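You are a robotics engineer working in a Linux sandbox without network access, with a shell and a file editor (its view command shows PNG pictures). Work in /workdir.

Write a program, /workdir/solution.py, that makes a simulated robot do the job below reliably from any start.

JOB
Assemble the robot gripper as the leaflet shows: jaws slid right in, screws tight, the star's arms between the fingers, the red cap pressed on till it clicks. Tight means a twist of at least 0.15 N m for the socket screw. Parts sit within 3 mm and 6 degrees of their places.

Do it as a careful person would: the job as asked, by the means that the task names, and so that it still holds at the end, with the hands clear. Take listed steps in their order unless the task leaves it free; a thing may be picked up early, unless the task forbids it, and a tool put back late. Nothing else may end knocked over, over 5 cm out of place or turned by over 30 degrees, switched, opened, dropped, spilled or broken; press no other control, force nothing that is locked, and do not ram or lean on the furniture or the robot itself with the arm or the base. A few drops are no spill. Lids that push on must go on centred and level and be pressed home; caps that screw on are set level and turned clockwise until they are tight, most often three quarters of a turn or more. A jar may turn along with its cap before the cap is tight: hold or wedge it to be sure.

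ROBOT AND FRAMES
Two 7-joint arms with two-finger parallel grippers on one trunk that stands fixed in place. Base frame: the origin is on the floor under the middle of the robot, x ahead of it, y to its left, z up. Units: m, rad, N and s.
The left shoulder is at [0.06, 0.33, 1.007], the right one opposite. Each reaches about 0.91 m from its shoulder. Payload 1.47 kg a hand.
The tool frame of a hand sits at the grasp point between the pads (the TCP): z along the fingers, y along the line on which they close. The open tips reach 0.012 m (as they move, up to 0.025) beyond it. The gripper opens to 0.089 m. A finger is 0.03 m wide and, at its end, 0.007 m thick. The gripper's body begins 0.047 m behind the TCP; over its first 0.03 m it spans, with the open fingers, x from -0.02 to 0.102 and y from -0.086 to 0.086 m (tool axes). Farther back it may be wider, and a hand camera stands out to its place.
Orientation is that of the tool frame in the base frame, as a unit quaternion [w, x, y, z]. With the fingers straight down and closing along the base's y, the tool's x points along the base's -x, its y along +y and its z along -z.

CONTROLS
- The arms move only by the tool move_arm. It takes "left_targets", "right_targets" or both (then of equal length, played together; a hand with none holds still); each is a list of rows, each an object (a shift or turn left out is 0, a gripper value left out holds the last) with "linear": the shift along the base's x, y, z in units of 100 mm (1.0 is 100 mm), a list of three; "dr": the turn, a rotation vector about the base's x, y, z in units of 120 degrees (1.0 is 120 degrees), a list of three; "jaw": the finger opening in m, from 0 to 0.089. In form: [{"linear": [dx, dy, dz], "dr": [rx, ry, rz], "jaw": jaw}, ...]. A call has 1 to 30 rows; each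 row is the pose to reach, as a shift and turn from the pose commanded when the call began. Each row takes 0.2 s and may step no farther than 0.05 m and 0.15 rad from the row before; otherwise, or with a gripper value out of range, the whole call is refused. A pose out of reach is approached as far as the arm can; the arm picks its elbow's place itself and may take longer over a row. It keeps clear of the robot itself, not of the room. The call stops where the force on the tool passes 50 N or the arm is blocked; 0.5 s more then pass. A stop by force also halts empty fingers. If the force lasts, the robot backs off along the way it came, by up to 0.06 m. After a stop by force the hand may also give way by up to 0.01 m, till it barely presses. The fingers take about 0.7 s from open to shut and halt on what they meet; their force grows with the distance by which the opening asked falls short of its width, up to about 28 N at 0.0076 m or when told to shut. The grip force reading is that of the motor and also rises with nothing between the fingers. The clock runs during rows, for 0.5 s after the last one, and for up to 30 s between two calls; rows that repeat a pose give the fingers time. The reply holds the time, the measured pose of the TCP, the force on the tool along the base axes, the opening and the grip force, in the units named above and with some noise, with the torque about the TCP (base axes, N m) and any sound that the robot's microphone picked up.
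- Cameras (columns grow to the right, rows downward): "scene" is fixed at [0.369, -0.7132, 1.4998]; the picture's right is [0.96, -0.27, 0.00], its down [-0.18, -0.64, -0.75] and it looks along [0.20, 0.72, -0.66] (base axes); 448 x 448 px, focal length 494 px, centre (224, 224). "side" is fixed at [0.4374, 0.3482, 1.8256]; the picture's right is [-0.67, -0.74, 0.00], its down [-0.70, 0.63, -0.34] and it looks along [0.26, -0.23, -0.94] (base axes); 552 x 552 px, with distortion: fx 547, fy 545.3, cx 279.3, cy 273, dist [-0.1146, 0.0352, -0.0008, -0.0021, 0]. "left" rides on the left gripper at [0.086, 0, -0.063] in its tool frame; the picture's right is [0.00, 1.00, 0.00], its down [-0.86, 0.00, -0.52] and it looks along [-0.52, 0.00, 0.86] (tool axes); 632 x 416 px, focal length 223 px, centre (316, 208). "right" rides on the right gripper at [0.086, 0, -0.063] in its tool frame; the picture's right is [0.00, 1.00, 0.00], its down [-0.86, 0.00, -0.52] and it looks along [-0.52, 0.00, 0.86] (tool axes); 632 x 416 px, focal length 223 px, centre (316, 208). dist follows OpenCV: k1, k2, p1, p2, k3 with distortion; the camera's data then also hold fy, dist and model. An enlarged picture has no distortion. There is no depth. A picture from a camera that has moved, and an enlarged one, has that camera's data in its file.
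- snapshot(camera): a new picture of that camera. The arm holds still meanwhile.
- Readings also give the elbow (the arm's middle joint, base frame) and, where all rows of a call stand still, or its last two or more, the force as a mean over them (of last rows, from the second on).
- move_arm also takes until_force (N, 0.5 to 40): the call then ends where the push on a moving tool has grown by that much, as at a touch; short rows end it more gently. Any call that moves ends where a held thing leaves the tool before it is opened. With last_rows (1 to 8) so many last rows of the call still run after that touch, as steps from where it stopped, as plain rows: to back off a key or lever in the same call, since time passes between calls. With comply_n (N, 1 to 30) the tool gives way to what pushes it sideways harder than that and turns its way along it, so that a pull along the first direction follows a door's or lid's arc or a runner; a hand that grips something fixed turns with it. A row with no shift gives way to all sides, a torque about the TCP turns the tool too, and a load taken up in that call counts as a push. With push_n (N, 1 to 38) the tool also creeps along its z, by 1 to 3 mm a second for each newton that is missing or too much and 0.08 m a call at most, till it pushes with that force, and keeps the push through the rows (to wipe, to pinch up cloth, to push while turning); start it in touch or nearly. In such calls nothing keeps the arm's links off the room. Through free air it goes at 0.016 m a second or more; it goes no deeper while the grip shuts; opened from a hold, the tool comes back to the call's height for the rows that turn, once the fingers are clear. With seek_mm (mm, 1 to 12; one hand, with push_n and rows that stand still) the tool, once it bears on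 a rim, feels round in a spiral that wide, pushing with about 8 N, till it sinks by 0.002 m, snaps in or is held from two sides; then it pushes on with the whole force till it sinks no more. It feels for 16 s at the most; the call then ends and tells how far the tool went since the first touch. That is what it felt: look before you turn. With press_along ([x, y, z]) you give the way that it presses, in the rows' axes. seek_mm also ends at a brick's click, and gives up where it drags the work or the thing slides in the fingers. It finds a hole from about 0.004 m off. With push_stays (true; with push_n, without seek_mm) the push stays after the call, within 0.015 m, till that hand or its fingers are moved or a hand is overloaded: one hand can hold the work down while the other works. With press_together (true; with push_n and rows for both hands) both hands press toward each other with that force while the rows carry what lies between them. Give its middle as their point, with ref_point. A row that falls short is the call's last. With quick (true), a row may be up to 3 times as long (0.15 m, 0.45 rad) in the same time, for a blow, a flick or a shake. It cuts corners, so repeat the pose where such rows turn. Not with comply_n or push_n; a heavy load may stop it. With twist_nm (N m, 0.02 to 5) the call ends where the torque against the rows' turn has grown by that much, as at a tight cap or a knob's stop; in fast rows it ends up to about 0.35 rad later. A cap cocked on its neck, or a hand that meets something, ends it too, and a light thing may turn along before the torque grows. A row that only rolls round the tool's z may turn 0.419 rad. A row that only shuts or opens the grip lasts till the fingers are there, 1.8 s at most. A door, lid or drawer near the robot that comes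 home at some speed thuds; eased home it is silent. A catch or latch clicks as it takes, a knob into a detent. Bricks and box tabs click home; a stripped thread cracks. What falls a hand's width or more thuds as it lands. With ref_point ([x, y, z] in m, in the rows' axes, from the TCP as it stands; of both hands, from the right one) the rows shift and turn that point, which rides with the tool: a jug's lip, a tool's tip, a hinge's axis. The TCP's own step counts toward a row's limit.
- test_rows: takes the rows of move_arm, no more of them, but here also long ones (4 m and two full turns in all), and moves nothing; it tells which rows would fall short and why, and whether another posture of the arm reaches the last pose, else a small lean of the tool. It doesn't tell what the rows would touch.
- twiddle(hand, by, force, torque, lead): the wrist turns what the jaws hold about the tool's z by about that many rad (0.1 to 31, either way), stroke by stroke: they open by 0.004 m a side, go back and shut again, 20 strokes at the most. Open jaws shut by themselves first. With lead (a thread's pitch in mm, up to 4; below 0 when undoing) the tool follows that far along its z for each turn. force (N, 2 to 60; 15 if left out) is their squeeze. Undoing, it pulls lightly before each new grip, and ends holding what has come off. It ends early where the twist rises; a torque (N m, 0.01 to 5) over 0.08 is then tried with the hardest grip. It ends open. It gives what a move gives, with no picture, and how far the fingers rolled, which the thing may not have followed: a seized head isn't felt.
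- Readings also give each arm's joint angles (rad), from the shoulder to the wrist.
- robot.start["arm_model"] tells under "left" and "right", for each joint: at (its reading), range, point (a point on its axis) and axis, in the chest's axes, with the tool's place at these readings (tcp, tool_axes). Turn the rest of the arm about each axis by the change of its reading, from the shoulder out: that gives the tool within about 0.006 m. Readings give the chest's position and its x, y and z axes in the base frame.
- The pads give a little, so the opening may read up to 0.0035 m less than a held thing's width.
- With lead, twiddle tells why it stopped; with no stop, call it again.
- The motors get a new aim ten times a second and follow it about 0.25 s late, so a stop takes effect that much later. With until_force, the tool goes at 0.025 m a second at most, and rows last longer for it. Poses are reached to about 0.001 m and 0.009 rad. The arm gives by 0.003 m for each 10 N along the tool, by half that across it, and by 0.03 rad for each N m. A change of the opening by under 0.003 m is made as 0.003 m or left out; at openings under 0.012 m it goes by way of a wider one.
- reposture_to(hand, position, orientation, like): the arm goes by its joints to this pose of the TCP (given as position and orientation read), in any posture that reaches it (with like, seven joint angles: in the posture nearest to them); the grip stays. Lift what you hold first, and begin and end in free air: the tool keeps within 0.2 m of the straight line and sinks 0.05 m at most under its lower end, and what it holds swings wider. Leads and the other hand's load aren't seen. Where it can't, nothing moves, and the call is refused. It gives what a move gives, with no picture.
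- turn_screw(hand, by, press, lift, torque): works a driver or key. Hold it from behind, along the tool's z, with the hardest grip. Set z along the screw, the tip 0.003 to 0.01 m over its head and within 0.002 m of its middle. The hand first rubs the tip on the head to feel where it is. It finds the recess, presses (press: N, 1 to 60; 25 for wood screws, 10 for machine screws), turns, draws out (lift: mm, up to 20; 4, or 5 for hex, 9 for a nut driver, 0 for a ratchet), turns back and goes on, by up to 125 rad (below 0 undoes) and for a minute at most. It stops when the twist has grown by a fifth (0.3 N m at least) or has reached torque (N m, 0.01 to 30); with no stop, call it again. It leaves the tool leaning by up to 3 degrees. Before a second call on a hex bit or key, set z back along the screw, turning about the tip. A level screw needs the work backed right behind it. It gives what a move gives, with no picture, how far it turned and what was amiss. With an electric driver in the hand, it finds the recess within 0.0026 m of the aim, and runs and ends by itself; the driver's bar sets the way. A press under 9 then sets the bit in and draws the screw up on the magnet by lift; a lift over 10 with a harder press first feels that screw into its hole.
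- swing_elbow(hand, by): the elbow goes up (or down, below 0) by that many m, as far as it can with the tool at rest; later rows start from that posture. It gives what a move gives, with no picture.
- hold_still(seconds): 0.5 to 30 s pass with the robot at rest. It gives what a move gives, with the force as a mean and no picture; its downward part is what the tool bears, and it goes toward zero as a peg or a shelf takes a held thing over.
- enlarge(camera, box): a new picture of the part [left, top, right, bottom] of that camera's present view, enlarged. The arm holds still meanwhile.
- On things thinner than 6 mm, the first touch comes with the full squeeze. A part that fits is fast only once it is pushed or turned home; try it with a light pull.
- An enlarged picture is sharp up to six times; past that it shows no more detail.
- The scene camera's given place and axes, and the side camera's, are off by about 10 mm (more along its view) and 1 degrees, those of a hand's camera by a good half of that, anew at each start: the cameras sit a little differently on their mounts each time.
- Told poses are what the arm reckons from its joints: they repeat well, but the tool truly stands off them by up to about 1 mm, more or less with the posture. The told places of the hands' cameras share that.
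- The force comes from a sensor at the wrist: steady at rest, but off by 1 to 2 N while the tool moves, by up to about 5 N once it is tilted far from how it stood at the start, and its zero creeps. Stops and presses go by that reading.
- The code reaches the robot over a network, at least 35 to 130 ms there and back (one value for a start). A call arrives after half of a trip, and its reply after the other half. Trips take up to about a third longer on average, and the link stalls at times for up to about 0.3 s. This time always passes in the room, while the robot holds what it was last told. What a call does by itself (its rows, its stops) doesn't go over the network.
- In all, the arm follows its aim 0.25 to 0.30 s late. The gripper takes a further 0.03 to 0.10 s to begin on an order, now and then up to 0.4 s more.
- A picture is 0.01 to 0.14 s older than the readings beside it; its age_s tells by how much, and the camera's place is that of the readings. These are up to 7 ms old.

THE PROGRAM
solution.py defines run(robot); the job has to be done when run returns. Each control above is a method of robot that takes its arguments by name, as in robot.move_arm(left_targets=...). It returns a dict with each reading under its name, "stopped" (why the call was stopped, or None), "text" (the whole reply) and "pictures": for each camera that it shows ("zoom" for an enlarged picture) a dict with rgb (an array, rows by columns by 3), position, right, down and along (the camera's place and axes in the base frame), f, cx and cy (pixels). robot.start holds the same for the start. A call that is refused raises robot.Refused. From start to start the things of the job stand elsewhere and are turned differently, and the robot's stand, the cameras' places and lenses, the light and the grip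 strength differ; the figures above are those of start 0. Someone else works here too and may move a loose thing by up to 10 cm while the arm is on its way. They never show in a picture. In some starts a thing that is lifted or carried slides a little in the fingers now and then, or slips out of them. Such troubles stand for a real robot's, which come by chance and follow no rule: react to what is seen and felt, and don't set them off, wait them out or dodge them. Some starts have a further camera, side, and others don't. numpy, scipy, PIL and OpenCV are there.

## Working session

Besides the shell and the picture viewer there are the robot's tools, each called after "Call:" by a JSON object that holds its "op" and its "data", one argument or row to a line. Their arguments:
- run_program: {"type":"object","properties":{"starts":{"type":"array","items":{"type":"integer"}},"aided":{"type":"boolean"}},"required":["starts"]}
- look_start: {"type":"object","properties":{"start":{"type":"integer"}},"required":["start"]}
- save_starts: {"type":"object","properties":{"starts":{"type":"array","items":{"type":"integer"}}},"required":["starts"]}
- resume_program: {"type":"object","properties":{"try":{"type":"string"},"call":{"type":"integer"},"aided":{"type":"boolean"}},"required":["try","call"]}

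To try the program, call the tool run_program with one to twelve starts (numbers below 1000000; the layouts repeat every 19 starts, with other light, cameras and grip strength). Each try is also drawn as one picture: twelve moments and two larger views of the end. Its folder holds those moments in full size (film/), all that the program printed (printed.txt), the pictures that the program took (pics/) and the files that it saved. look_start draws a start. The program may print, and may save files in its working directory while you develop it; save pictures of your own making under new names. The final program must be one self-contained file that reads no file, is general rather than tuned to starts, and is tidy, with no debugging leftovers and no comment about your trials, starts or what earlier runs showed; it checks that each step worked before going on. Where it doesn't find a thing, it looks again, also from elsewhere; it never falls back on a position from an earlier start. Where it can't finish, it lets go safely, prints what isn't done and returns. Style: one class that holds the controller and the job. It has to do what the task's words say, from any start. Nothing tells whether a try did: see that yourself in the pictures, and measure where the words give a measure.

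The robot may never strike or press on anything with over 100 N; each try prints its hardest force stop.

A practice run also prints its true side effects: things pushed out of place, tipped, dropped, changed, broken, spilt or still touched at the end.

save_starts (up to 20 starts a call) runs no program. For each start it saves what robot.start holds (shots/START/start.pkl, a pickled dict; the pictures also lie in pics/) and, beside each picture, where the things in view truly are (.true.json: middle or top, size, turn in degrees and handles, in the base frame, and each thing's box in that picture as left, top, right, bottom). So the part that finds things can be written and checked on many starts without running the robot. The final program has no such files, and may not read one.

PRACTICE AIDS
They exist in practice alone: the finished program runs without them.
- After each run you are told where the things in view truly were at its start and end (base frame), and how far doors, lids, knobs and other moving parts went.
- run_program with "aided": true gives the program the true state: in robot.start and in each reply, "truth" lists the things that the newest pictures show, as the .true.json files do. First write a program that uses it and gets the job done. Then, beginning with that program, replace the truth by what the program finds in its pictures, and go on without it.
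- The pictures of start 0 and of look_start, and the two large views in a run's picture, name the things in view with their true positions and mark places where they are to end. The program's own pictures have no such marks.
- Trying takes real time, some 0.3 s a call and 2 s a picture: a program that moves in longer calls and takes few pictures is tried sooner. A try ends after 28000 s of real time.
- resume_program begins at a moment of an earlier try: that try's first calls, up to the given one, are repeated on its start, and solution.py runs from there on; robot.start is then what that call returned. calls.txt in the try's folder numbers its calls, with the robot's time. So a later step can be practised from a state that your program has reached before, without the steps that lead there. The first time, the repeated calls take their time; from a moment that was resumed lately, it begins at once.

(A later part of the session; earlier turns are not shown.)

```bash
cd /workdir && wc -l src/*.py && cat build.py && cat tools/sum.sh tools/lg.sh tools/ed.py
```

```text
   335 src/a_geom.py
   202 src/b_models.py
   178 src/c_fit.py
   350 src/d_find.py
   316 src/e_motion.py
   277 src/f_survey.py
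   230 src/g_handle.py
   383 src/h_job.py
  2271 total
"usage: build.py dev [resume.pkl|-] [experiment.py] | final"
import sys,glob,re
src=''.join(open(f).read() for f in sorted(glob.glob('/workdir/src/*.py')))
if sys.argv[1]=='dev':
    res=sys.argv[2] if len(sys.argv)>2 and sys.argv[2]!='-' else None
    src+=f"\nRESUME={res and '/workdir/'+res!r}\nEXPERIMENT=None\n"+open('/workdir/dev_hooks.py').read()
    if len(sys.argv)>3: src+=open(sys.argv[3]).read()
else:
    src=''.join(l for l in src.splitlines(True) if '#DEV' not in l)
compile(src,'solution.py','exec')
open('/workdir/solution.py','w').write(src)
for d in /workdir/runs/$1_*; do echo "== $(basename $d)"; grep -E "FIT|INJECT|SETBACK|LOST|MEND|GIVING|Error|File|CHECK screw" $d/out.txt | sed 's/ FIT \([a-z]*\) .*\] 1.00/ \1/; s/ FIT \([a-z]*\) .*\]/ \1/; s/^[0-9]*s //; s/CHECK screw.*/T/' | tr '\n' ';' | cut -c1-${2:-1500}; echo; done
awk -v a=$2 -v b=$3 '{n=substr($2,2)+0} n>=a&&n<=b' /workdir/runs/$1/out.txt | grep -vE "plan pass|CHECK|${4:-zzzz}" | sed 's/^[0-9]*s //; s/  */ /g' | cut -c1-${5:-150}
def sub(p,a,b,new):
    s=open(p).read(); i=s.index(a); k=s.index(b,i) if b else len(s); open(p,'w').write(s[:i]+new+s[k:])
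def rep(p,a,b):
    s=open(p).read(); assert a in s,a; open(p,'w').write(s.replace(a,b))
A,B,C,D,E,F,G,H=['src/'+n+'.py' for n in 'a_geom b_models c_fit d_find e_motion f_survey g_handle h_job'.split()]
```

```bash
cd /workdir && cat src/h_job.py
```

```text
    # ------------------------------------------------------------ the key

    def sweep(self, arm, grip, screw):
        """The key's yaws from which and to which an arm can turn it clockwise over a screw."""
        over = carry(screw.place, UP * (SCREW_HEAD + 0.01))
        yaws = heading(over - arm.shoulder) - heading(inv(grip)[:3, 0]) + np.arange(126, -127, -2) * DEG
        runs = ndimage.label(np.isfinite(self.strain(arm, np.array([pose(over, UP * yaw) for yaw in yaws]) @ inv(grip))))[0]
        return yaws[runs == np.bincount(runs)[1:].argmax() + 1][[0, -1]] if runs.any() else yaws[[0, 0]]

    def plan_key(self, key):
        """Holds the handle by its ends, leaning no more than it takes to reach the screws with long strokes."""
        best = Record(cost=np.inf)
        for arm, start, pitch in itertools.product(self.arms.values(), alike(key.shape, key.place), range(0, 37, 4)):
            tool = mm(z=108, rz=90) @ FINGERS_DOWN @ mm(ry=pitch) @ pose(UP * (0.019 - tip_reach(0.076)))
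            grasp = Record(tool=tool, width=0.076, depth=0.038)
            sixths = np.array([(np.ptp(self.sweep(arm, inv(tool), screw)) - 10 * DEG) // HEX
                               for screw in self.each("screw") if not screw.tight])
            if sixths.min() > 0:
                cost = (6 * (1 / sixths).sum() + 0.02 * pitch
                        + self.exact_crowding(grasp, (None, start), self.scene(key), 6 * MM)[0]
                        + self.strain(arm, np.array([start, raised(start, 0.065)]) @ tool).max())
                if cost < best.cost:
                    best = Record(cost=cost, arm=arm, grasp=grasp, gap=6 * MM, start=start,
                                  likeness=inv(start) @ key.place)
        if np.isinf(best.cost):
            raise RuntimeError("there is no way to reach the screws with the key")
        return best

    def measure_key(self, arm, view):
        """Measures how the key sits in the fingers: its swing by the tip in a close view, its slide by the handle."""
        key = arm.tool @ arm.grip
        wide = self.look_at(arm, arm.held.shape, key)
        for slides, swings in ((range(-4, 15, 2), range(-15, 16)), ([0], range(-2, 3))):
            key = best_of(fit_place([wide], arm.held.shape, raised(key, -slide * MM), (0.4, 2, 2, 0, 0, 1),
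                                    (1, 0.5, 0.25), axes=key) for slide in slides)[0]
            starts = [key @ KEY_HANDLE @ mm(rx=angle) @ inv(KEY_HANDLE) for angle in swings]
            key, match = best_of(fit_place([view], self.models["tip"], start, (0, 0, 0, 0.7, 0.7, 0),
                                           (1, 0.5, 0.25, 0.12), axes=start @ KEY_HANDLE) for start in starts)
        self.note("  tip", self.apart(key, arm.tool @ arm.grip, key), match) #DEV
        self.show([view], self.models["tip"], key); self.show([wide], arm.held.shape, key) #DEV
        if match < 0.38:
            raise RuntimeError("the key sits askew in the fingers")
        arm.grip = inv(arm.tool) @ key

    def sight_socket(self, arm, screw):
        """Measures the key's tip and, in the same picture, the place and turn of the screw's socket."""
        view = self.look(arm, np.r_[carry(arm.tool @ arm.grip, square(0.018, 0.018)),
                                    carry(raised(screw.place, 0.024), square(0.01, 0.01))])
        self.measure_key(arm, view)
        others = self.scene(screw)
        head, match = fit_place([view], screw.shape, screw.place, (2, 2, 0, 0, 0, 0), (1.5, 0.7, 0.3, 0.15), others)
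        if match < 0.3:
            raise RuntimeError("the screw is not where it was")
        before = screw.place #DEV
        screw.place, hexagon = best_of(fit_place([view], self.models["socket"], start, (0, 0, 0.3, 0, 0, 15), (0.3, 0.15, 0.1),
                                        others + [(screw.shape, head)]) for start in spun(head, 4, period=HEX))
        self.note("  socket", self.apart(np.eye(4), before, screw.place), match, hexagon) #DEV
        self.show([view], self.models["socket"], screw.place, others + [(screw.shape, head)]) #DEV
        screw.place[:3, 3] = head[:3, 3]

    def turn_key(self, arm, angle, shift=0 * UP, **options):
        """Turns the key about the upright through its tip. Gives why it stopped, or None."""
        aim, count = self.aim(arm), int(abs(angle) / 0.14) + 1
        return self.play(arm, [nudged(aim, shift * share, UP * angle * share, (aim @ arm.grip)[:3, 3])
                               for share in np.arange(1, count + 1) / count], **options)

    def engage(self, arm, screw):
        """Lowers the key's tip to the socket's floor, rubbing it round if it stands on the rim.
        Tells whether it is in."""
        head = carry(screw.place, UP * SCREW_HEAD)
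        depth, rim = -3 * MM, 0
        for radius in (0, 0.6 * MM, 1.2 * MM):
            spots = [head + (x, y, -depth - 1 * MM) for x, y in arc(radius, 0, 400, count=11 if radius else 1)]
            poses = [nudged(self.shifted_to(arm, spot), turn=UP * 0.14 * np.sin(k * np.pi / 2), pivot=spot)
                     for k, spot in enumerate(spots)]
            poses += [self.shifted_to(arm, head - UP * each) for each in np.arange(depth + MM, SOCKET + 7 * MM, MM)]
            self.play(arm, poses, until_force=7 if radius else 4)
            depth = head[2] - (arm.tool @ arm.grip)[2, 3]
            self.note("   engage", radius, ((arm.tool @ arm.grip)[:3, 3] - head) / MM, arm.force, bool(self.reply["stopped"])) #DEV
            rim = min(rim, depth)
            if depth > rim + 0.6 * SOCKET:
                return depth < 1.6 * SOCKET
        return False

    def stroke(self, arm, screw):
        """Sets the key into a screw and turns it as far as the arm can, or till the screw is tight; meanwhile it
        keeps the jaw from creeping out of its slot. Tells whether the key went in."""
        first, last = self.sweep(arm, arm.grip, screw)
        if first - last < HEX + 5 * DEG:
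            raise RuntimeError("the key can't be turned as it is held")

        def over(height):
            yaw = first - (first - heading(screw.place[:3, 0])) % HEX
            return pose(carry(screw.place, UP * (SCREW_HEAD + height)), UP * yaw) @ inv(arm.grip)

        def yaw_at(tool):
            return (first + last) / 2 + wrap(heading((tool @ arm.grip)[:3, 0]) - (first + last) / 2)

        for _ in range(2):
            self.turn_key(arm, yaw_at(over(0)) - yaw_at(self.aim(arm)))
            self.arrive(arm, pose(over(0)[:3, 0] * (-0.006, -0.006, 0)) @ over(KEY_HOVER))
            self.sight_socket(arm, screw)
            if abs(yaw_at(over(0)) - yaw_at(arm.tool)) < HEX / 2:
                break
        self.arrive(arm, over(KEY_HOVER), over(0.003), step=0.012)
        engaged = self.engage(arm, screw)
        if engaged:
            screw.place[2, 3] += ((arm.tool @ arm.grip - screw.place)[2, 3] + SOCKET - SCREW_HEAD) / 2
            start = yaw_at(self.aim(arm))
            inward = (self.body.place - screw.place)[:3, 3] * (1, 1, 0)
            inward *= np.clip(norm(inward) - SCREW_CIRCLE, 0, 1.2 * MM) / norm(inward)
            sink = SCREW_LEAD * (start - last) - 0.5 * MM
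            stopped = self.turn_key(arm, last - start, inward - UP * sink, twist_nm=0.2)
            turned = start - yaw_at(arm.tool) - BACKLASH
            screw.place = nudged(screw.place, inward / 2 - UP * SCREW_LEAD * turned, -UP * turned)
            self.note("   turned", self.astray(screw) / MM, turned / DEG, bool(stopped), arm.force, arm.torque, ((arm.tool @ arm.grip)[:3, 3] - carry(screw.place, UP * SCREW_HEAD)) / MM) #DEV
            twist = 0
            for _ in range(5 if stopped else 0):
                self.turn_key(arm, -3 * DEG)
                twist = arm.torque[2]
                self.note("   twist", arm.torque, arm.force, self.sounds()) #DEV
                if twist > TIGHT:
                    break
            screw.tight = twist > TIGHT
            self.turn_key(arm, BACKLASH + 0.15 * twist)
        self.go(arm, raised(self.aim(arm), 0.008), step=0.002)
        self.note("   out", arm.force) #DEV
        self.go(arm, self.shifted_to(arm, carry(screw.place, UP * (SCREW_HEAD + KEY_HOVER))), step=0.015)
        return engaged

    def tighten(self, arm, screw, grip):
        """Drives a screw home stroke by stroke. Breaks off once the key has slid far from the given grip."""
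        middle = np.mean(self.sweep(arm, arm.grip, screw))
        self.travel(arm, pose(carry(screw.place, UP * (SCREW_HEAD + KEY_HOVER)), UP * middle) @ inv(arm.grip))
        self.take_bearings(arm)
        misses = 0
        for _ in range(60):
            misses = 0 if self.stroke(arm, screw) else misses + 1
            if screw.tight or separation(arm.grip @ KEY_HANDLE, grip @ KEY_HANDLE) > 0.02:
                return
            if misses > 4:
                raise RuntimeError("the key does not go into the screw")
        raise RuntimeError("the screw does not get tight")

    def tighten_screws(self):
        """Takes the key from its holder, tightens the screws and puts it back."""
        key = self.each("key")[0]
        plan = self.plan_key(key)
        self.inspect(plan.arm, key, lean_and_yaw(plan.start @ plan.grasp.tool)[1])
        plan = self.plan_key(key)
        arm, seat = plan.arm, key.seat
        self.take(key, plan)
        key.seat, key.fitted, grip = None, False, arm.grip
        self.lift(arm, seat.depth + 0.005)
        for screw in self.each("screw"):
            if not screw.tight:
                self.tighten(arm, screw, grip)
                self.checkpoint("screw") #DEV
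            if not screw.tight:
                break
        self.put(arm, seat)
        self.review()

    # ------------------------------------------------------------ the leaflet's steps

    def seats(self, kind):
        """The seats for this kind of part that are still empty."""
        host, offsets, depth, _ = SEATS.get(kind, (None, [], 0, 0))
        taken = [thing.seat for thing in self.each(kind) if thing.seat]
        return [Record(kind=kind, host=thing, offset=offset, depth=depth * MM)
                for thing in self.each(host) for offset in offsets
                if not any(seat.host is thing and seat.offset is offset for seat in taken)]

    @staticmethod
    def astray(thing):
        """How far a fitted thing is off its seat: along the seat's x, y and z, and turned about its z."""
        error = inv(thing.seat.host.place @ thing.seat.offset) @ thing.place
        folds = thing.shape.folds
        return np.r_[error[:3, 3], wrap(heading(error[:3, 0]), 2 * np.pi / folds) if folds else 0]

    def press(self, arm, force):
        """Presses straight down in small steps till it clicks or the force is reached, and eases off again.
        The arm gives sideways under the load, which each step sets right. Tells whether it clicked."""
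        aim, tool, free = self.aim(arm), arm.tool, arm.force
        for _ in range(16):
            self.go(arm, pose((tool - arm.tool)[:3, 3] * (1.5, 1.5, 0) - UP * 3.5 * MM) @ self.aim(arm))
            self.note("  press", arm.force - free, (arm.tool - tool)[:3, 3] / MM, self.sounds()) #DEV
            clicked = any(word in self.reply["text"].partition("heard:")[2] for word in ("snap", "click"))
            if clicked or arm.force[2] - free[2] > force:
                break
        self.go(arm, raised(aim, (arm.tool - aim)[2, 3]), step=0.008)
        return clicked

    def press_cap(self, cap):
        """Presses a cap that has not clicked with the shut fingers, and feels whether it is home."""
        arm = self.arms[self.working]
        top = carry(cap.seat.host.place @ cap.seat.offset, UP * cap.shape.high[2])
        tool = self.within_reach(arm, tool_pose(top + UP * 0.06, heading(top - arm.shoulder) + np.pi))
        tool[:3, 3] += top - carry(tool, UP * tip_reach(0))
        tool = raised(tool, 7 * MM * norm(tool[:2, 2]))
        self.set_opening(arm, 0)
        self.travel(arm, raised(tool, 0.03))
        self.take_bearings(arm)
        self.go(arm, raised(tool, 0.012))
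        cap.tight = self.press(arm, 32) or (arm.tool - tool)[2, 3] < 2 * MM
        self.note("  pressed", cap.tight, (arm.tool - tool)[:3, 3] / MM) #DEV
        self.go(arm, raised(tool, 0.03))
        if not cap.tight:
            raise RuntimeError("the cap does not click")

    def put(self, arm, seat):
        """Fits the held thing, lets go of it and checks that it sits right."""
        thing = arm.held
        self.insert(arm, seat)
        thing.seat, thing.fitted = seat, True
        if thing.kind == "cap":
            thing.tight = self.press(arm, 26)
        self.let_go(arm)
        thing.place = seat.host.place @ seat.offset
        if self.locate([self.look_at(arm, thing.shape, thing.place)], thing) < 0.35 or self.strayed(thing):
            self.review()

    def fit_part(self, kind):
        """Takes the handiest loose part of a kind to its seat, or to where it can be gripped anew."""
        seats, plans = self.seats(kind), []
        for thing in self.each(kind, fitted=False):
            with contextlib.suppress(RuntimeError):
                plans.append((self.plan(thing, seats), thing))
        if not plans:
            raise RuntimeError(f"no {kind} is in sight and within reach")
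        plan, thing = min(plans, key=lambda each: each[0].cost + 0.5 * (each[0].arm.name != self.working))
        self.note("FIT", kind, thing.place[:3, 3], thing.place[2, 2]) #DEV
        self.inspect(plan.arm, thing, lean_and_yaw(plan.start @ plan.grasp.tool)[1])
        plan = self.plan(thing, seats, plan.arm)
        self.note("  plan", plan.arm.name, plan.cost, plan.grasp.depth, plan.grasp.cost, np.arccos(-plan.grasp.tool[2, 2]) / DEG, plan.seat is None) #DEV
        self.take(thing, plan)
        self.lift(plan.arm)
        if plan.final:
            self.put(plan.arm, plan.seat)
        else:
            self.leave(plan.arm, plan.seat, plan.end)

    # ------------------------------------------------------------ checking and mending

    def strayed(self, thing):
        """Whether a part that can slide or turn on its seat has done so."""
        outward, turn = self.astray(thing)[[0, 3]]
        return {"jaw": outward > 1.8 * MM, "star": abs(turn) > 3 * DEG}.get(thing.kind, False)

    def finger_on(self, jaw):
        return next((finger for finger in self.each("finger", fitted=True) if finger.seat.host is jaw), None)

    def review(self):
        """Measures the assembly from three sides, and strikes from it what is no longer there."""
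        arm, views = self.arms[self.working], []
        middle = carry(self.body.place, UP * 0.11)
        for turn in (-1.8, 0, 1.8):
            self.travel(arm, self.viewpoint(arm, middle, heading(middle - arm.shoulder) + np.pi + turn, 0))
            views.append(self.take_bearings(arm))
        for kind in ("sleeve", "piston", "finger", "jaw", "cover", "dowel", "screw", "star", "cap"):
            for thing in self.each(kind, fitted=True):
                if not (thing.seat.host.fitted and self.is_there(views, thing)):
                    self.note("  LOST", kind) #DEV
                    thing.seat, thing.fitted, self.stock_known = None, False, False
        self.reviewed = True

    def is_there(self, views, thing):
        """Measures a fitted part anew. One that the views hardly show counts as there if it is locked in."""
        host = thing.seat.host
        locked = {"sleeve": self.each("piston", fitted=True), "piston": self.each("jaw", fitted=True),
                  "cover": self.each("finger", fitted=True), "jaw": self.finger_on(thing), "dowel": self.finger_on(host)}
        if locked.get(thing.kind):
            return True
        if thing.kind == "screw":
            thing.place[:2, 3] = (host.place @ thing.seat.offset)[:2, 3]
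        match = self.locate(views, thing, wide=True)
        if thing.kind == "finger":
            slide = self.astray(thing)[0] / MM
            host.place = host.place @ mm(slide - np.clip(slide, -0.8, 0.8))
        return match > 0.28 or thing.tight

    def set_right(self, thing):
        """Grips a part that has strayed on its seat (a jaw by its finger) and slides or turns it home."""
        mend = thing.seat.host.place @ thing.seat.offset @ inv(thing.place)
        handle = self.finger_on(thing) or thing
        goal = mend @ handle.place
        plan = self.plan(handle, [])
        plan.likeness = inv(plan.start) @ handle.place
        self.note("MEND", thing.kind, self.astray(thing) / MM) #DEV
        arm = plan.arm
        self.travel(arm, self.aloft(arm, plan.start @ plan.grasp.tool))
        self.take_bearings(arm)
        self.take(handle, plan)
        self.move(arm, goal @ mm(-0.6 * (thing.kind == "jaw")) @ inv(arm.grip), step=1 * MM, until_force=6)
        self.let_go(arm)
        self.displace(thing, mend)
        handle.place = goal
        self.review()

    def free_hand(self):
        """Gets rid of what the working hand still holds, in the best way that is left."""
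        arm = self.arms[self.working]
        for way in (self.let_go,) if arm.held and arm.held.fitted else (self.put_aside, self.lay_down):
            if arm.held:
                with contextlib.suppress(RuntimeError):
                    way(arm)
        if arm.held:
            raise RuntimeError(f"the {arm.held.kind} can't be put down")

    # ------------------------------------------------------------ the whole job

    def prepare(self):
        self.things = []
        for arm in self.arms.values():
            self.reposture(arm, arm.park)
            self.set_opening(arm, 0.03)
        self.find_body()
        self.calibrate()

    def withdraw(self):
        """Takes the working hand clear, empty."""
        arm = self.arms[self.working]
        if arm.held:
            self.move(arm, raised(self.aim(arm), -0.2), step=0.005, until_force=3)
            self.let_go(arm)
        self.park(arm)

    def steps_left(self):
        """What is still to do, in its order, as (words, action)."""
        steps = []
        for kind in SEATS:
            if len(self.each(kind, fitted=True)) < STOCK[kind]:
                steps.append((f"put the {kind} in place", functools.partial(self.fit_part, kind)))
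            steps += [(f"set the {kind} right", functools.partial(self.set_right, thing))
                      for thing in self.each(kind, fitted=True) if self.reviewed and self.strayed(thing)]
            if kind == "key" and sum(screw.tight for screw in self.each("screw")) < STOCK["screw"]:
                steps.append(("tighten the screws", self.tighten_screws))
        steps += [("press the cap home", functools.partial(self.press_cap, cap))
                  for cap in self.each("cap", fitted=True) if not cap.tight]
        if not self.reviewed:
            steps.append(("check the assembly", self.review))
        return steps

    def work(self):
        for _ in range(MOST_STEPS):
            if self.reply["clock"] > 6000: break #DEV
            if not self.steps_left() or self.setbacks > MOST_SETBACKS:
                break
            try:
                self.advance()
            except Exception as trouble:
                print(f"Setback: {trouble}")
                self.note("SETBACK", trouble, "" if type(trouble) is RuntimeError else traceback.format_exc()[-900:]) #DEV
                self.setbacks, self.stock_known = self.setbacks + 1, False
        for finish in (self.free_hand, self.withdraw):
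                finish()
        left = [words for words, _ in self.steps_left()]
        print("Not done: " + ", ".join(left) if left else "The gripper is assembled.")

    def advance(self):
        """Takes the next step; after a setback, it first finds out how things stand."""
        if self.bench is None:
            self.prepare()
        self.free_hand()
        if abs(self.arms[self.working].joints[2]) > 0.9:
            self.park(self.arms[self.working])
        if self.stock_known:
            _, action = self.steps_left()[0]
            self.reviewed = False
            action()
            self.setbacks = 0
        else:
            if self.each("sleeve", fitted=True) and not self.reviewed:
                self.review()
            self.take_stock()
            self.stock_known = True
        self.checkpoint("step") #DEV


def run(robot):
    GripperAssembly(robot).work()
```

```bash
cd /workdir && cat src/g_handle.py
```

```text
    # ------------------------------------------------------------ measuring things

    def look_at(self, arm, shape, place, margin=0.01):
        return self.look(arm, carry(place, grid(*zip(shape.low - margin, shape.high + margin))))

    def viewpoint(self, arm, point, yaw, aside):
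        """A handy pose over the skyline, near the given yaw, from which the camera looks down on a point."""
        choices = []
        for turn in np.arange(-6, 6) * 30 * DEG:
            tool = self.aloft(arm, tool_pose(point, yaw + turn))
            for _ in range(3):
                camera = tool @ arm.mount
                ray = camera[:3, :3] @ (aside, -0.45, 1)
                miss = point - camera[:3, 3] - ray * (point[2] - camera[2, 3]) / min(ray[2], -0.3)
                tool = self.aloft(arm, tool_pose(tool[:3, 3] + miss * (1, 1, 0), yaw + turn))
            room = clearance(self.clutter, carry(tool, hand_corners(20)), 0.04).min()
            choices.append((self.strain(arm, tool) + 0.3 * abs(turn) + 8 * (1 + tool[2, 2]) - 100 * room, tool))
        return min(choices, key=lambda choice: choice[0])[1]

    def measure(self, arm, shape, place, yaw, others):
        """Looks closely at a loose thing from two sides. Gives its pose, the match and the views."""
        middle, views = carry(place, shape.middle), []
        for aside in (-0.3, 0.3):
            self.travel(arm, self.viewpoint(arm, middle, yaw, aside))
            yaw = lean_and_yaw(arm.tool)[1]
            views.append(self.look_at(arm, shape, place, 0.012))
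        first = place #DEV
        place, match = fit_loose(views, shape, place, others)
        self.note("  inspect", [k for k, m in self.models.items() if m is shape][0], (place - first)[:3, 3] / MM, match, norm(turn_between(place, first)) / DEG) #DEV
        self.show(views, shape, place) #DEV
        return place, match, views

    def inspect(self, arm, thing, yaw):
        """Measures a loose thing before it is taken. Fails if it isn't where it was."""
        shape, others = thing.shape, self.scene(thing)
        place, match, views = self.measure(arm, shape, thing.place, yaw, others)
        if match < 0.3:
            raise RuntimeError(f"the {thing.kind} is not where it was")
        sunk = self.bench - lowest(shape, place)
        if sunk > -3.5 * MM and clearance(others, carry(raised(place, sunk), shape.skin)).min() > -1 * MM:
            self.shift_frame(arm, UP * np.clip(sunk / 2, -1 * MM, 1 * MM), views)
            place = fit_place(views, shape, raised(place, sunk), (1, 1, 0, 0, 0, 1), (0.7, 0.4), others)[0]
        self.note("  sunk", sunk / MM, lowest(shape, place) - self.bench) #DEV
        thing.place = place

    def measure_grip(self, arm):
        """Measures how the held thing sits in the fingers; it may have slid or swung between them."""
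        shape, expected = arm.held.shape, arm.tool @ arm.grip
        if arm.held.kind == "key" and arm.opening > 0.05 and arm.grip[2, 2] < -0.8:
            self.measure_key(arm, self.look(arm, carry(expected, square(0.018, 0.018))))
            return
        view = self.look_at(arm, shape, expected)
        pads, others = arm.tool @ pose(UP * (tip_reach(arm.opening) - 4 * MM)), self.scene(arm.held)
        place, match = fit_place([view], shape, expected, (0.5, 0.4, 0.25, 0.7, 2, 0.7), (1, 0.5, 0.25), others, pads)
        first = match #DEV
        if match < 0.6:
            coarse = shrunk(view, 200 / view.f)
            slides = grid(np.arange(-12, 12.1, 0.8), [0], np.arange(-8, 20, 0.8)) * MM @ arm.tool[:3, :3].T
            starts = [best_match([coarse], shape, [pads @ mm(ry=pitch) @ inv(pads) @ expected], slides)
                      for pitch in (0, -6, 6, -12, 12, -20, 20, -30, 30)]
            for _, start in starts[:1] + sorted(starts[1:], key=lambda each: -each[0])[:2]:
                slid, better = fit_place([view], shape, start, (2, 0.4, 2, 0.7, 3, 0.7), (1, 0.5, 0.25), others, pads)
                if better > match + 0.08:
                    place, match = slid, better
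        self.note("  grip", self.apart(pads, expected, place), first, match, arm.opening) #DEV
        self.show([view], shape, place) #DEV
        if match < 0.25:
            raise self.failure(arm, arm.tool, f"the {arm.held.kind} sits askew in the fingers")
        arm.grip = inv(arm.tool) @ place

    def take_bearings(self, arm):
        """A view of the assembly, by which the hand's place is set right."""
        view = self.look(arm, carry(self.body.place, np.array([(x, y, z) for x, y in arc(0.064, 0, 360)
                                                                for z in (0.07, 0.125)] + [UP * 0.16])))
        place, match = fit_place([view], self.body.shape, self.body.place, (1.5, 1.5, 1.5, 0, 0, 0),
                                 (1.5, 0.7, 0.3, 0.2), self.scene(self.body))
        self.note("  bearings", (self.body.place - place)[:3, 3] / MM, match, arm.base_error / MM) #DEV
        if match > 0.35:
            self.shift_frame(arm, (self.body.place - place)[:3, 3], [view])
        return view

    def locate(self, views, thing, wide=False):
        """Measures a fitted thing, which has some play on its seat. Gives the match."""
        others = self.scene(thing, *[arm.held for arm in self.arms.values()])
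        starts = [thing.place]
        if wide:
            starts += [thing.place @ stray for stray in STRAYS.get(thing.kind, ())]
        fits = [fit_place(views, thing.shape, start, PLAY[thing.kind], (1.5, 0.7, 0.3), others, start)
                for start in starts]
        place, match = max(fits, key=lambda result: result[1] + 0.08 * (result is fits[0]))
        self.note("  locate", thing.kind, self.apart(thing.place, thing.place, place), match, self.truth(thing.kind, place)) #DEV
        self.show(views, thing.shape, place, others) #DEV
        if match > 0.35:
            self.displace(thing, place @ inv(thing.place))
        return match

    def displace(self, thing, motion):
        """Notes that a thing has moved, and with it all that sits on it."""
        thing.place = rigid(motion @ thing.place)
        for other in self.things:
            if other.seat and other.seat.host is thing and other.kind != "cover":
                self.displace(other, motion)

    # ------------------------------------------------------------ handling things

    def take(self, thing, plan):
        """Closes the fingers on a thing, after a last look from just above it."""
        arm, grasp = plan.arm, plan.grasp
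        back = pose(-UP * (grasp.depth + 0.01))
        self.set_opening(arm, grasp.width + 2 * plan.gap)
        self.travel(arm, plan.start @ grasp.tool @ back)
        view = self.look_at(arm, thing.shape, thing.place)
        start, match = fit_place([view], thing.shape, plan.start, (0.4, 0.4, 0.4, 0, 0, 1), (1, 0.5, 0.25),
                                 self.scene(thing))
        self.note("  before", self.apart(arm.tool, plan.start, start), match) #DEV
        self.show([view], thing.shape, start) #DEV
        tool = start @ grasp.tool
        if match < 0.33:
            raise self.failure(arm, tool, f"the {thing.kind} is not where it was")
        if self.move(arm, tool @ back, tool, step=0.004, until_force=5):
            self.note("  touched", self.apart(arm.tool, tool, arm.tool), arm.force) #DEV
            if norm((tool - arm.tool)[:3, 3]) > max(0.4 * grasp.depth, 2.5 * MM):
                self.go(arm, tool @ back)
                raise self.failure(arm, tool, f"the fingers met something beside the {thing.kind}")
            self.go(arm, raised(self.aim(arm), 0.7 * MM))
        self.set_opening(arm, 0)
        self.note("  closed", arm.opening, grasp.width, arm.force, self.apart(arm.tool, tool, arm.tool)) #DEV
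        if not -4.5 * MM < arm.opening - grasp.width < 2 * MM:
            self.set_opening(arm, grasp.width + 2 * plan.gap)
            raise self.failure(arm, tool, f"the fingers did not close on the {thing.kind}")
        thing.place = start @ plan.likeness
        arm.held, arm.grip = thing, inv(arm.tool) @ thing.place

    def lift(self, arm, height=BERTH):
        self.go(arm, raised(self.aim(arm), height), step=0.007)

    def let_go(self, arm, wider=5 * MM):
        """Opens the fingers a little and takes them up and off the thing."""
        thing = arm.held
        thing.place, arm.held = arm.tool @ arm.grip, None
        self.set_opening(arm, arm.opening + wider)
        rise = carry(thing.place, thing.shape.hull)[:, 2].max() + 0.012 - carry(arm.tool, hand_corners(20))[:, 2].min()
        clear = raised(self.aim(arm), rise)
        self.arrive(arm, clear, self.aloft(arm, clear), step=0.012)

    def shifted_to(self, arm, point):
        """The aim that takes the held thing's foot to a point by a shift alone, which leaves its lean as measured."""
        return pose(point - (arm.tool @ arm.grip - arm.tool + self.aim(arm))[:3, 3]) @ self.aim(arm)

    def set_down(self, arm, place):
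        """Lowers the held thing to a place till it touches, and lets go."""
        self.travel(arm, raised(place, 0.03) @ inv(arm.grip))
        with contextlib.suppress(RuntimeError):
            self.measure_grip(arm)
        tool = place @ inv(arm.grip)
        self.go(arm, raised(tool, 0.02))
        self.move(arm, raised(tool, -1.5 * MM), step=1.5 * MM, until_force=3)
        tips_over = all(place[2, :3] @ rest.place[2, :3] < 0.8 for rest in arm.held.shape.rests)
        self.let_go(arm, 30 * MM if tips_over else 5 * MM)
        self.stock_known &= not tips_over

    def leave(self, arm, seat, place):
        """Leaves the held thing at a stop."""
        if seat:
            self.insert(arm, seat)
            self.let_go(arm)
        else:
            self.set_down(arm, place)

    def put_aside(self, arm):
        """Leaves the held thing at the stop that suits the way it now sits in the fingers."""
        stops, obstacles = self.stops(arm.held), self.scene(arm.held)
        grasps = [Record(tool=inv(arm.grip), width=arm.opening, depth=0)]
        strain, crowding = self.rough_costs(grasps, stops, obstacles, 2.5 * MM)
        costs = strain[HANDS.index(arm.name)]
        costs = costs + self.proven(costs, crowding, grasps, stops, obstacles, 2.5 * MM)
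        if np.isfinite(costs.min()):
            self.leave(arm, *stops[costs.argmin()])

    def lay_down(self, arm):
        """Lowers the held thing onto a free spot, however it hangs in the fingers, and lets go."""
        spot = self.free_spots(arm.held)[1 + HANDS.index(arm.name)]
        tool = tool_pose(spot, heading(spot - arm.shoulder) + np.pi)
        tool = raised(tool, max(tip_reach(arm.opening), spot[2] - lowest(arm.held.shape, tool @ arm.grip)))
        self.travel(arm, raised(tool, 0.04))
        self.move(arm, raised(tool, -0.02), step=2 * MM, until_force=3)
        self.let_go(arm, 20 * MM)

    def release_place(self, seat):
        """Where a part is let go: on its seat, but for the sleeve, which the fingers can't follow into the bore.
        A screw has play enough to lean a little toward the robot, which helps to reach a far seat."""
        place = raised(seat.host.place @ seat.offset, {"sleeve": SLEEVE_FALL, "jaw": 0.5 * MM}.get(seat.kind, 0))
        if seat.kind != "screw":
            return place
        away = min(norm((place[:3, 3] - arm.shoulder)[:2]) for arm in self.arms.values())
        return nudged(place, turn=(0, np.interp(away, (0.66, 0.7), (0, -3 * DEG)), 0), pivot=carry(place, UP * 0.01))

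    def insert(self, arm, seat):
        """Slides the held part onto its seat. Where it catches, it backs off, measures and tries a little aside."""
        depth = seat.depth - SLEEVE_FALL * (seat.kind == "sleeve")
        way = -np.eye(3)[0 if seat.kind == "jaw" else 2]

        def place_at(short):
            return self.release_place(seat) @ pose(-way * short)

        def is_in():
            return norm((arm.tool @ arm.grip - place_at(0))[:3, 3]) < SEATS[seat.kind][3] * MM

        self.travel(arm, place_at(depth + HOVER) @ inv(arm.grip))
        for aside in SIDESTEPS + SLEEVE_AIM * (seat.kind == "sleeve"):
            self.measure_grip(arm)
            view = self.take_bearings(arm) if seat.host.fitted else self.look_at(arm, seat.host.shape, seat.host.place)
            if seat.host is not self.body:
                self.locate([view], seat.host)
            aside = aside[0] * (UP if seat.kind == "jaw" else arm.tool[:3, 0]) + aside[1] * arm.tool[:3, 1]
            self.arrive(arm, place_at(depth + 0.004) @ inv(arm.grip))
            steps = np.r_[np.arange(depth + 0.002, depth - 0.004, -1.2 * MM), np.arange(depth - 0.004, 0.002, -2.5 * MM),
                          1 * MM, 0, 0 if seat.kind == "sleeve" else -1.2 * MM]
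            free = arm.force #DEV
            self.play(arm, [self.shifted_to(arm, place_at(short)[:3, 3] + aside * short / depth) for short in steps],
                      until_force=7)
            self.note("  insert", bool(self.reply["stopped"]), self.apart(place_at(0), place_at(0), arm.tool @ arm.grip), arm.force - free, self.sounds()) #DEV
            if not is_in() and seat.kind != "key":
                with contextlib.suppress(RuntimeError):
                    self.measure_grip(arm)
            if is_in():
                return
            self.arrive(arm, self.shifted_to(arm, place_at(depth + 0.008)[:3, 3]), step=0.006)
        raise self.failure(arm, arm.tool, f"the {seat.kind} does not go in")
```

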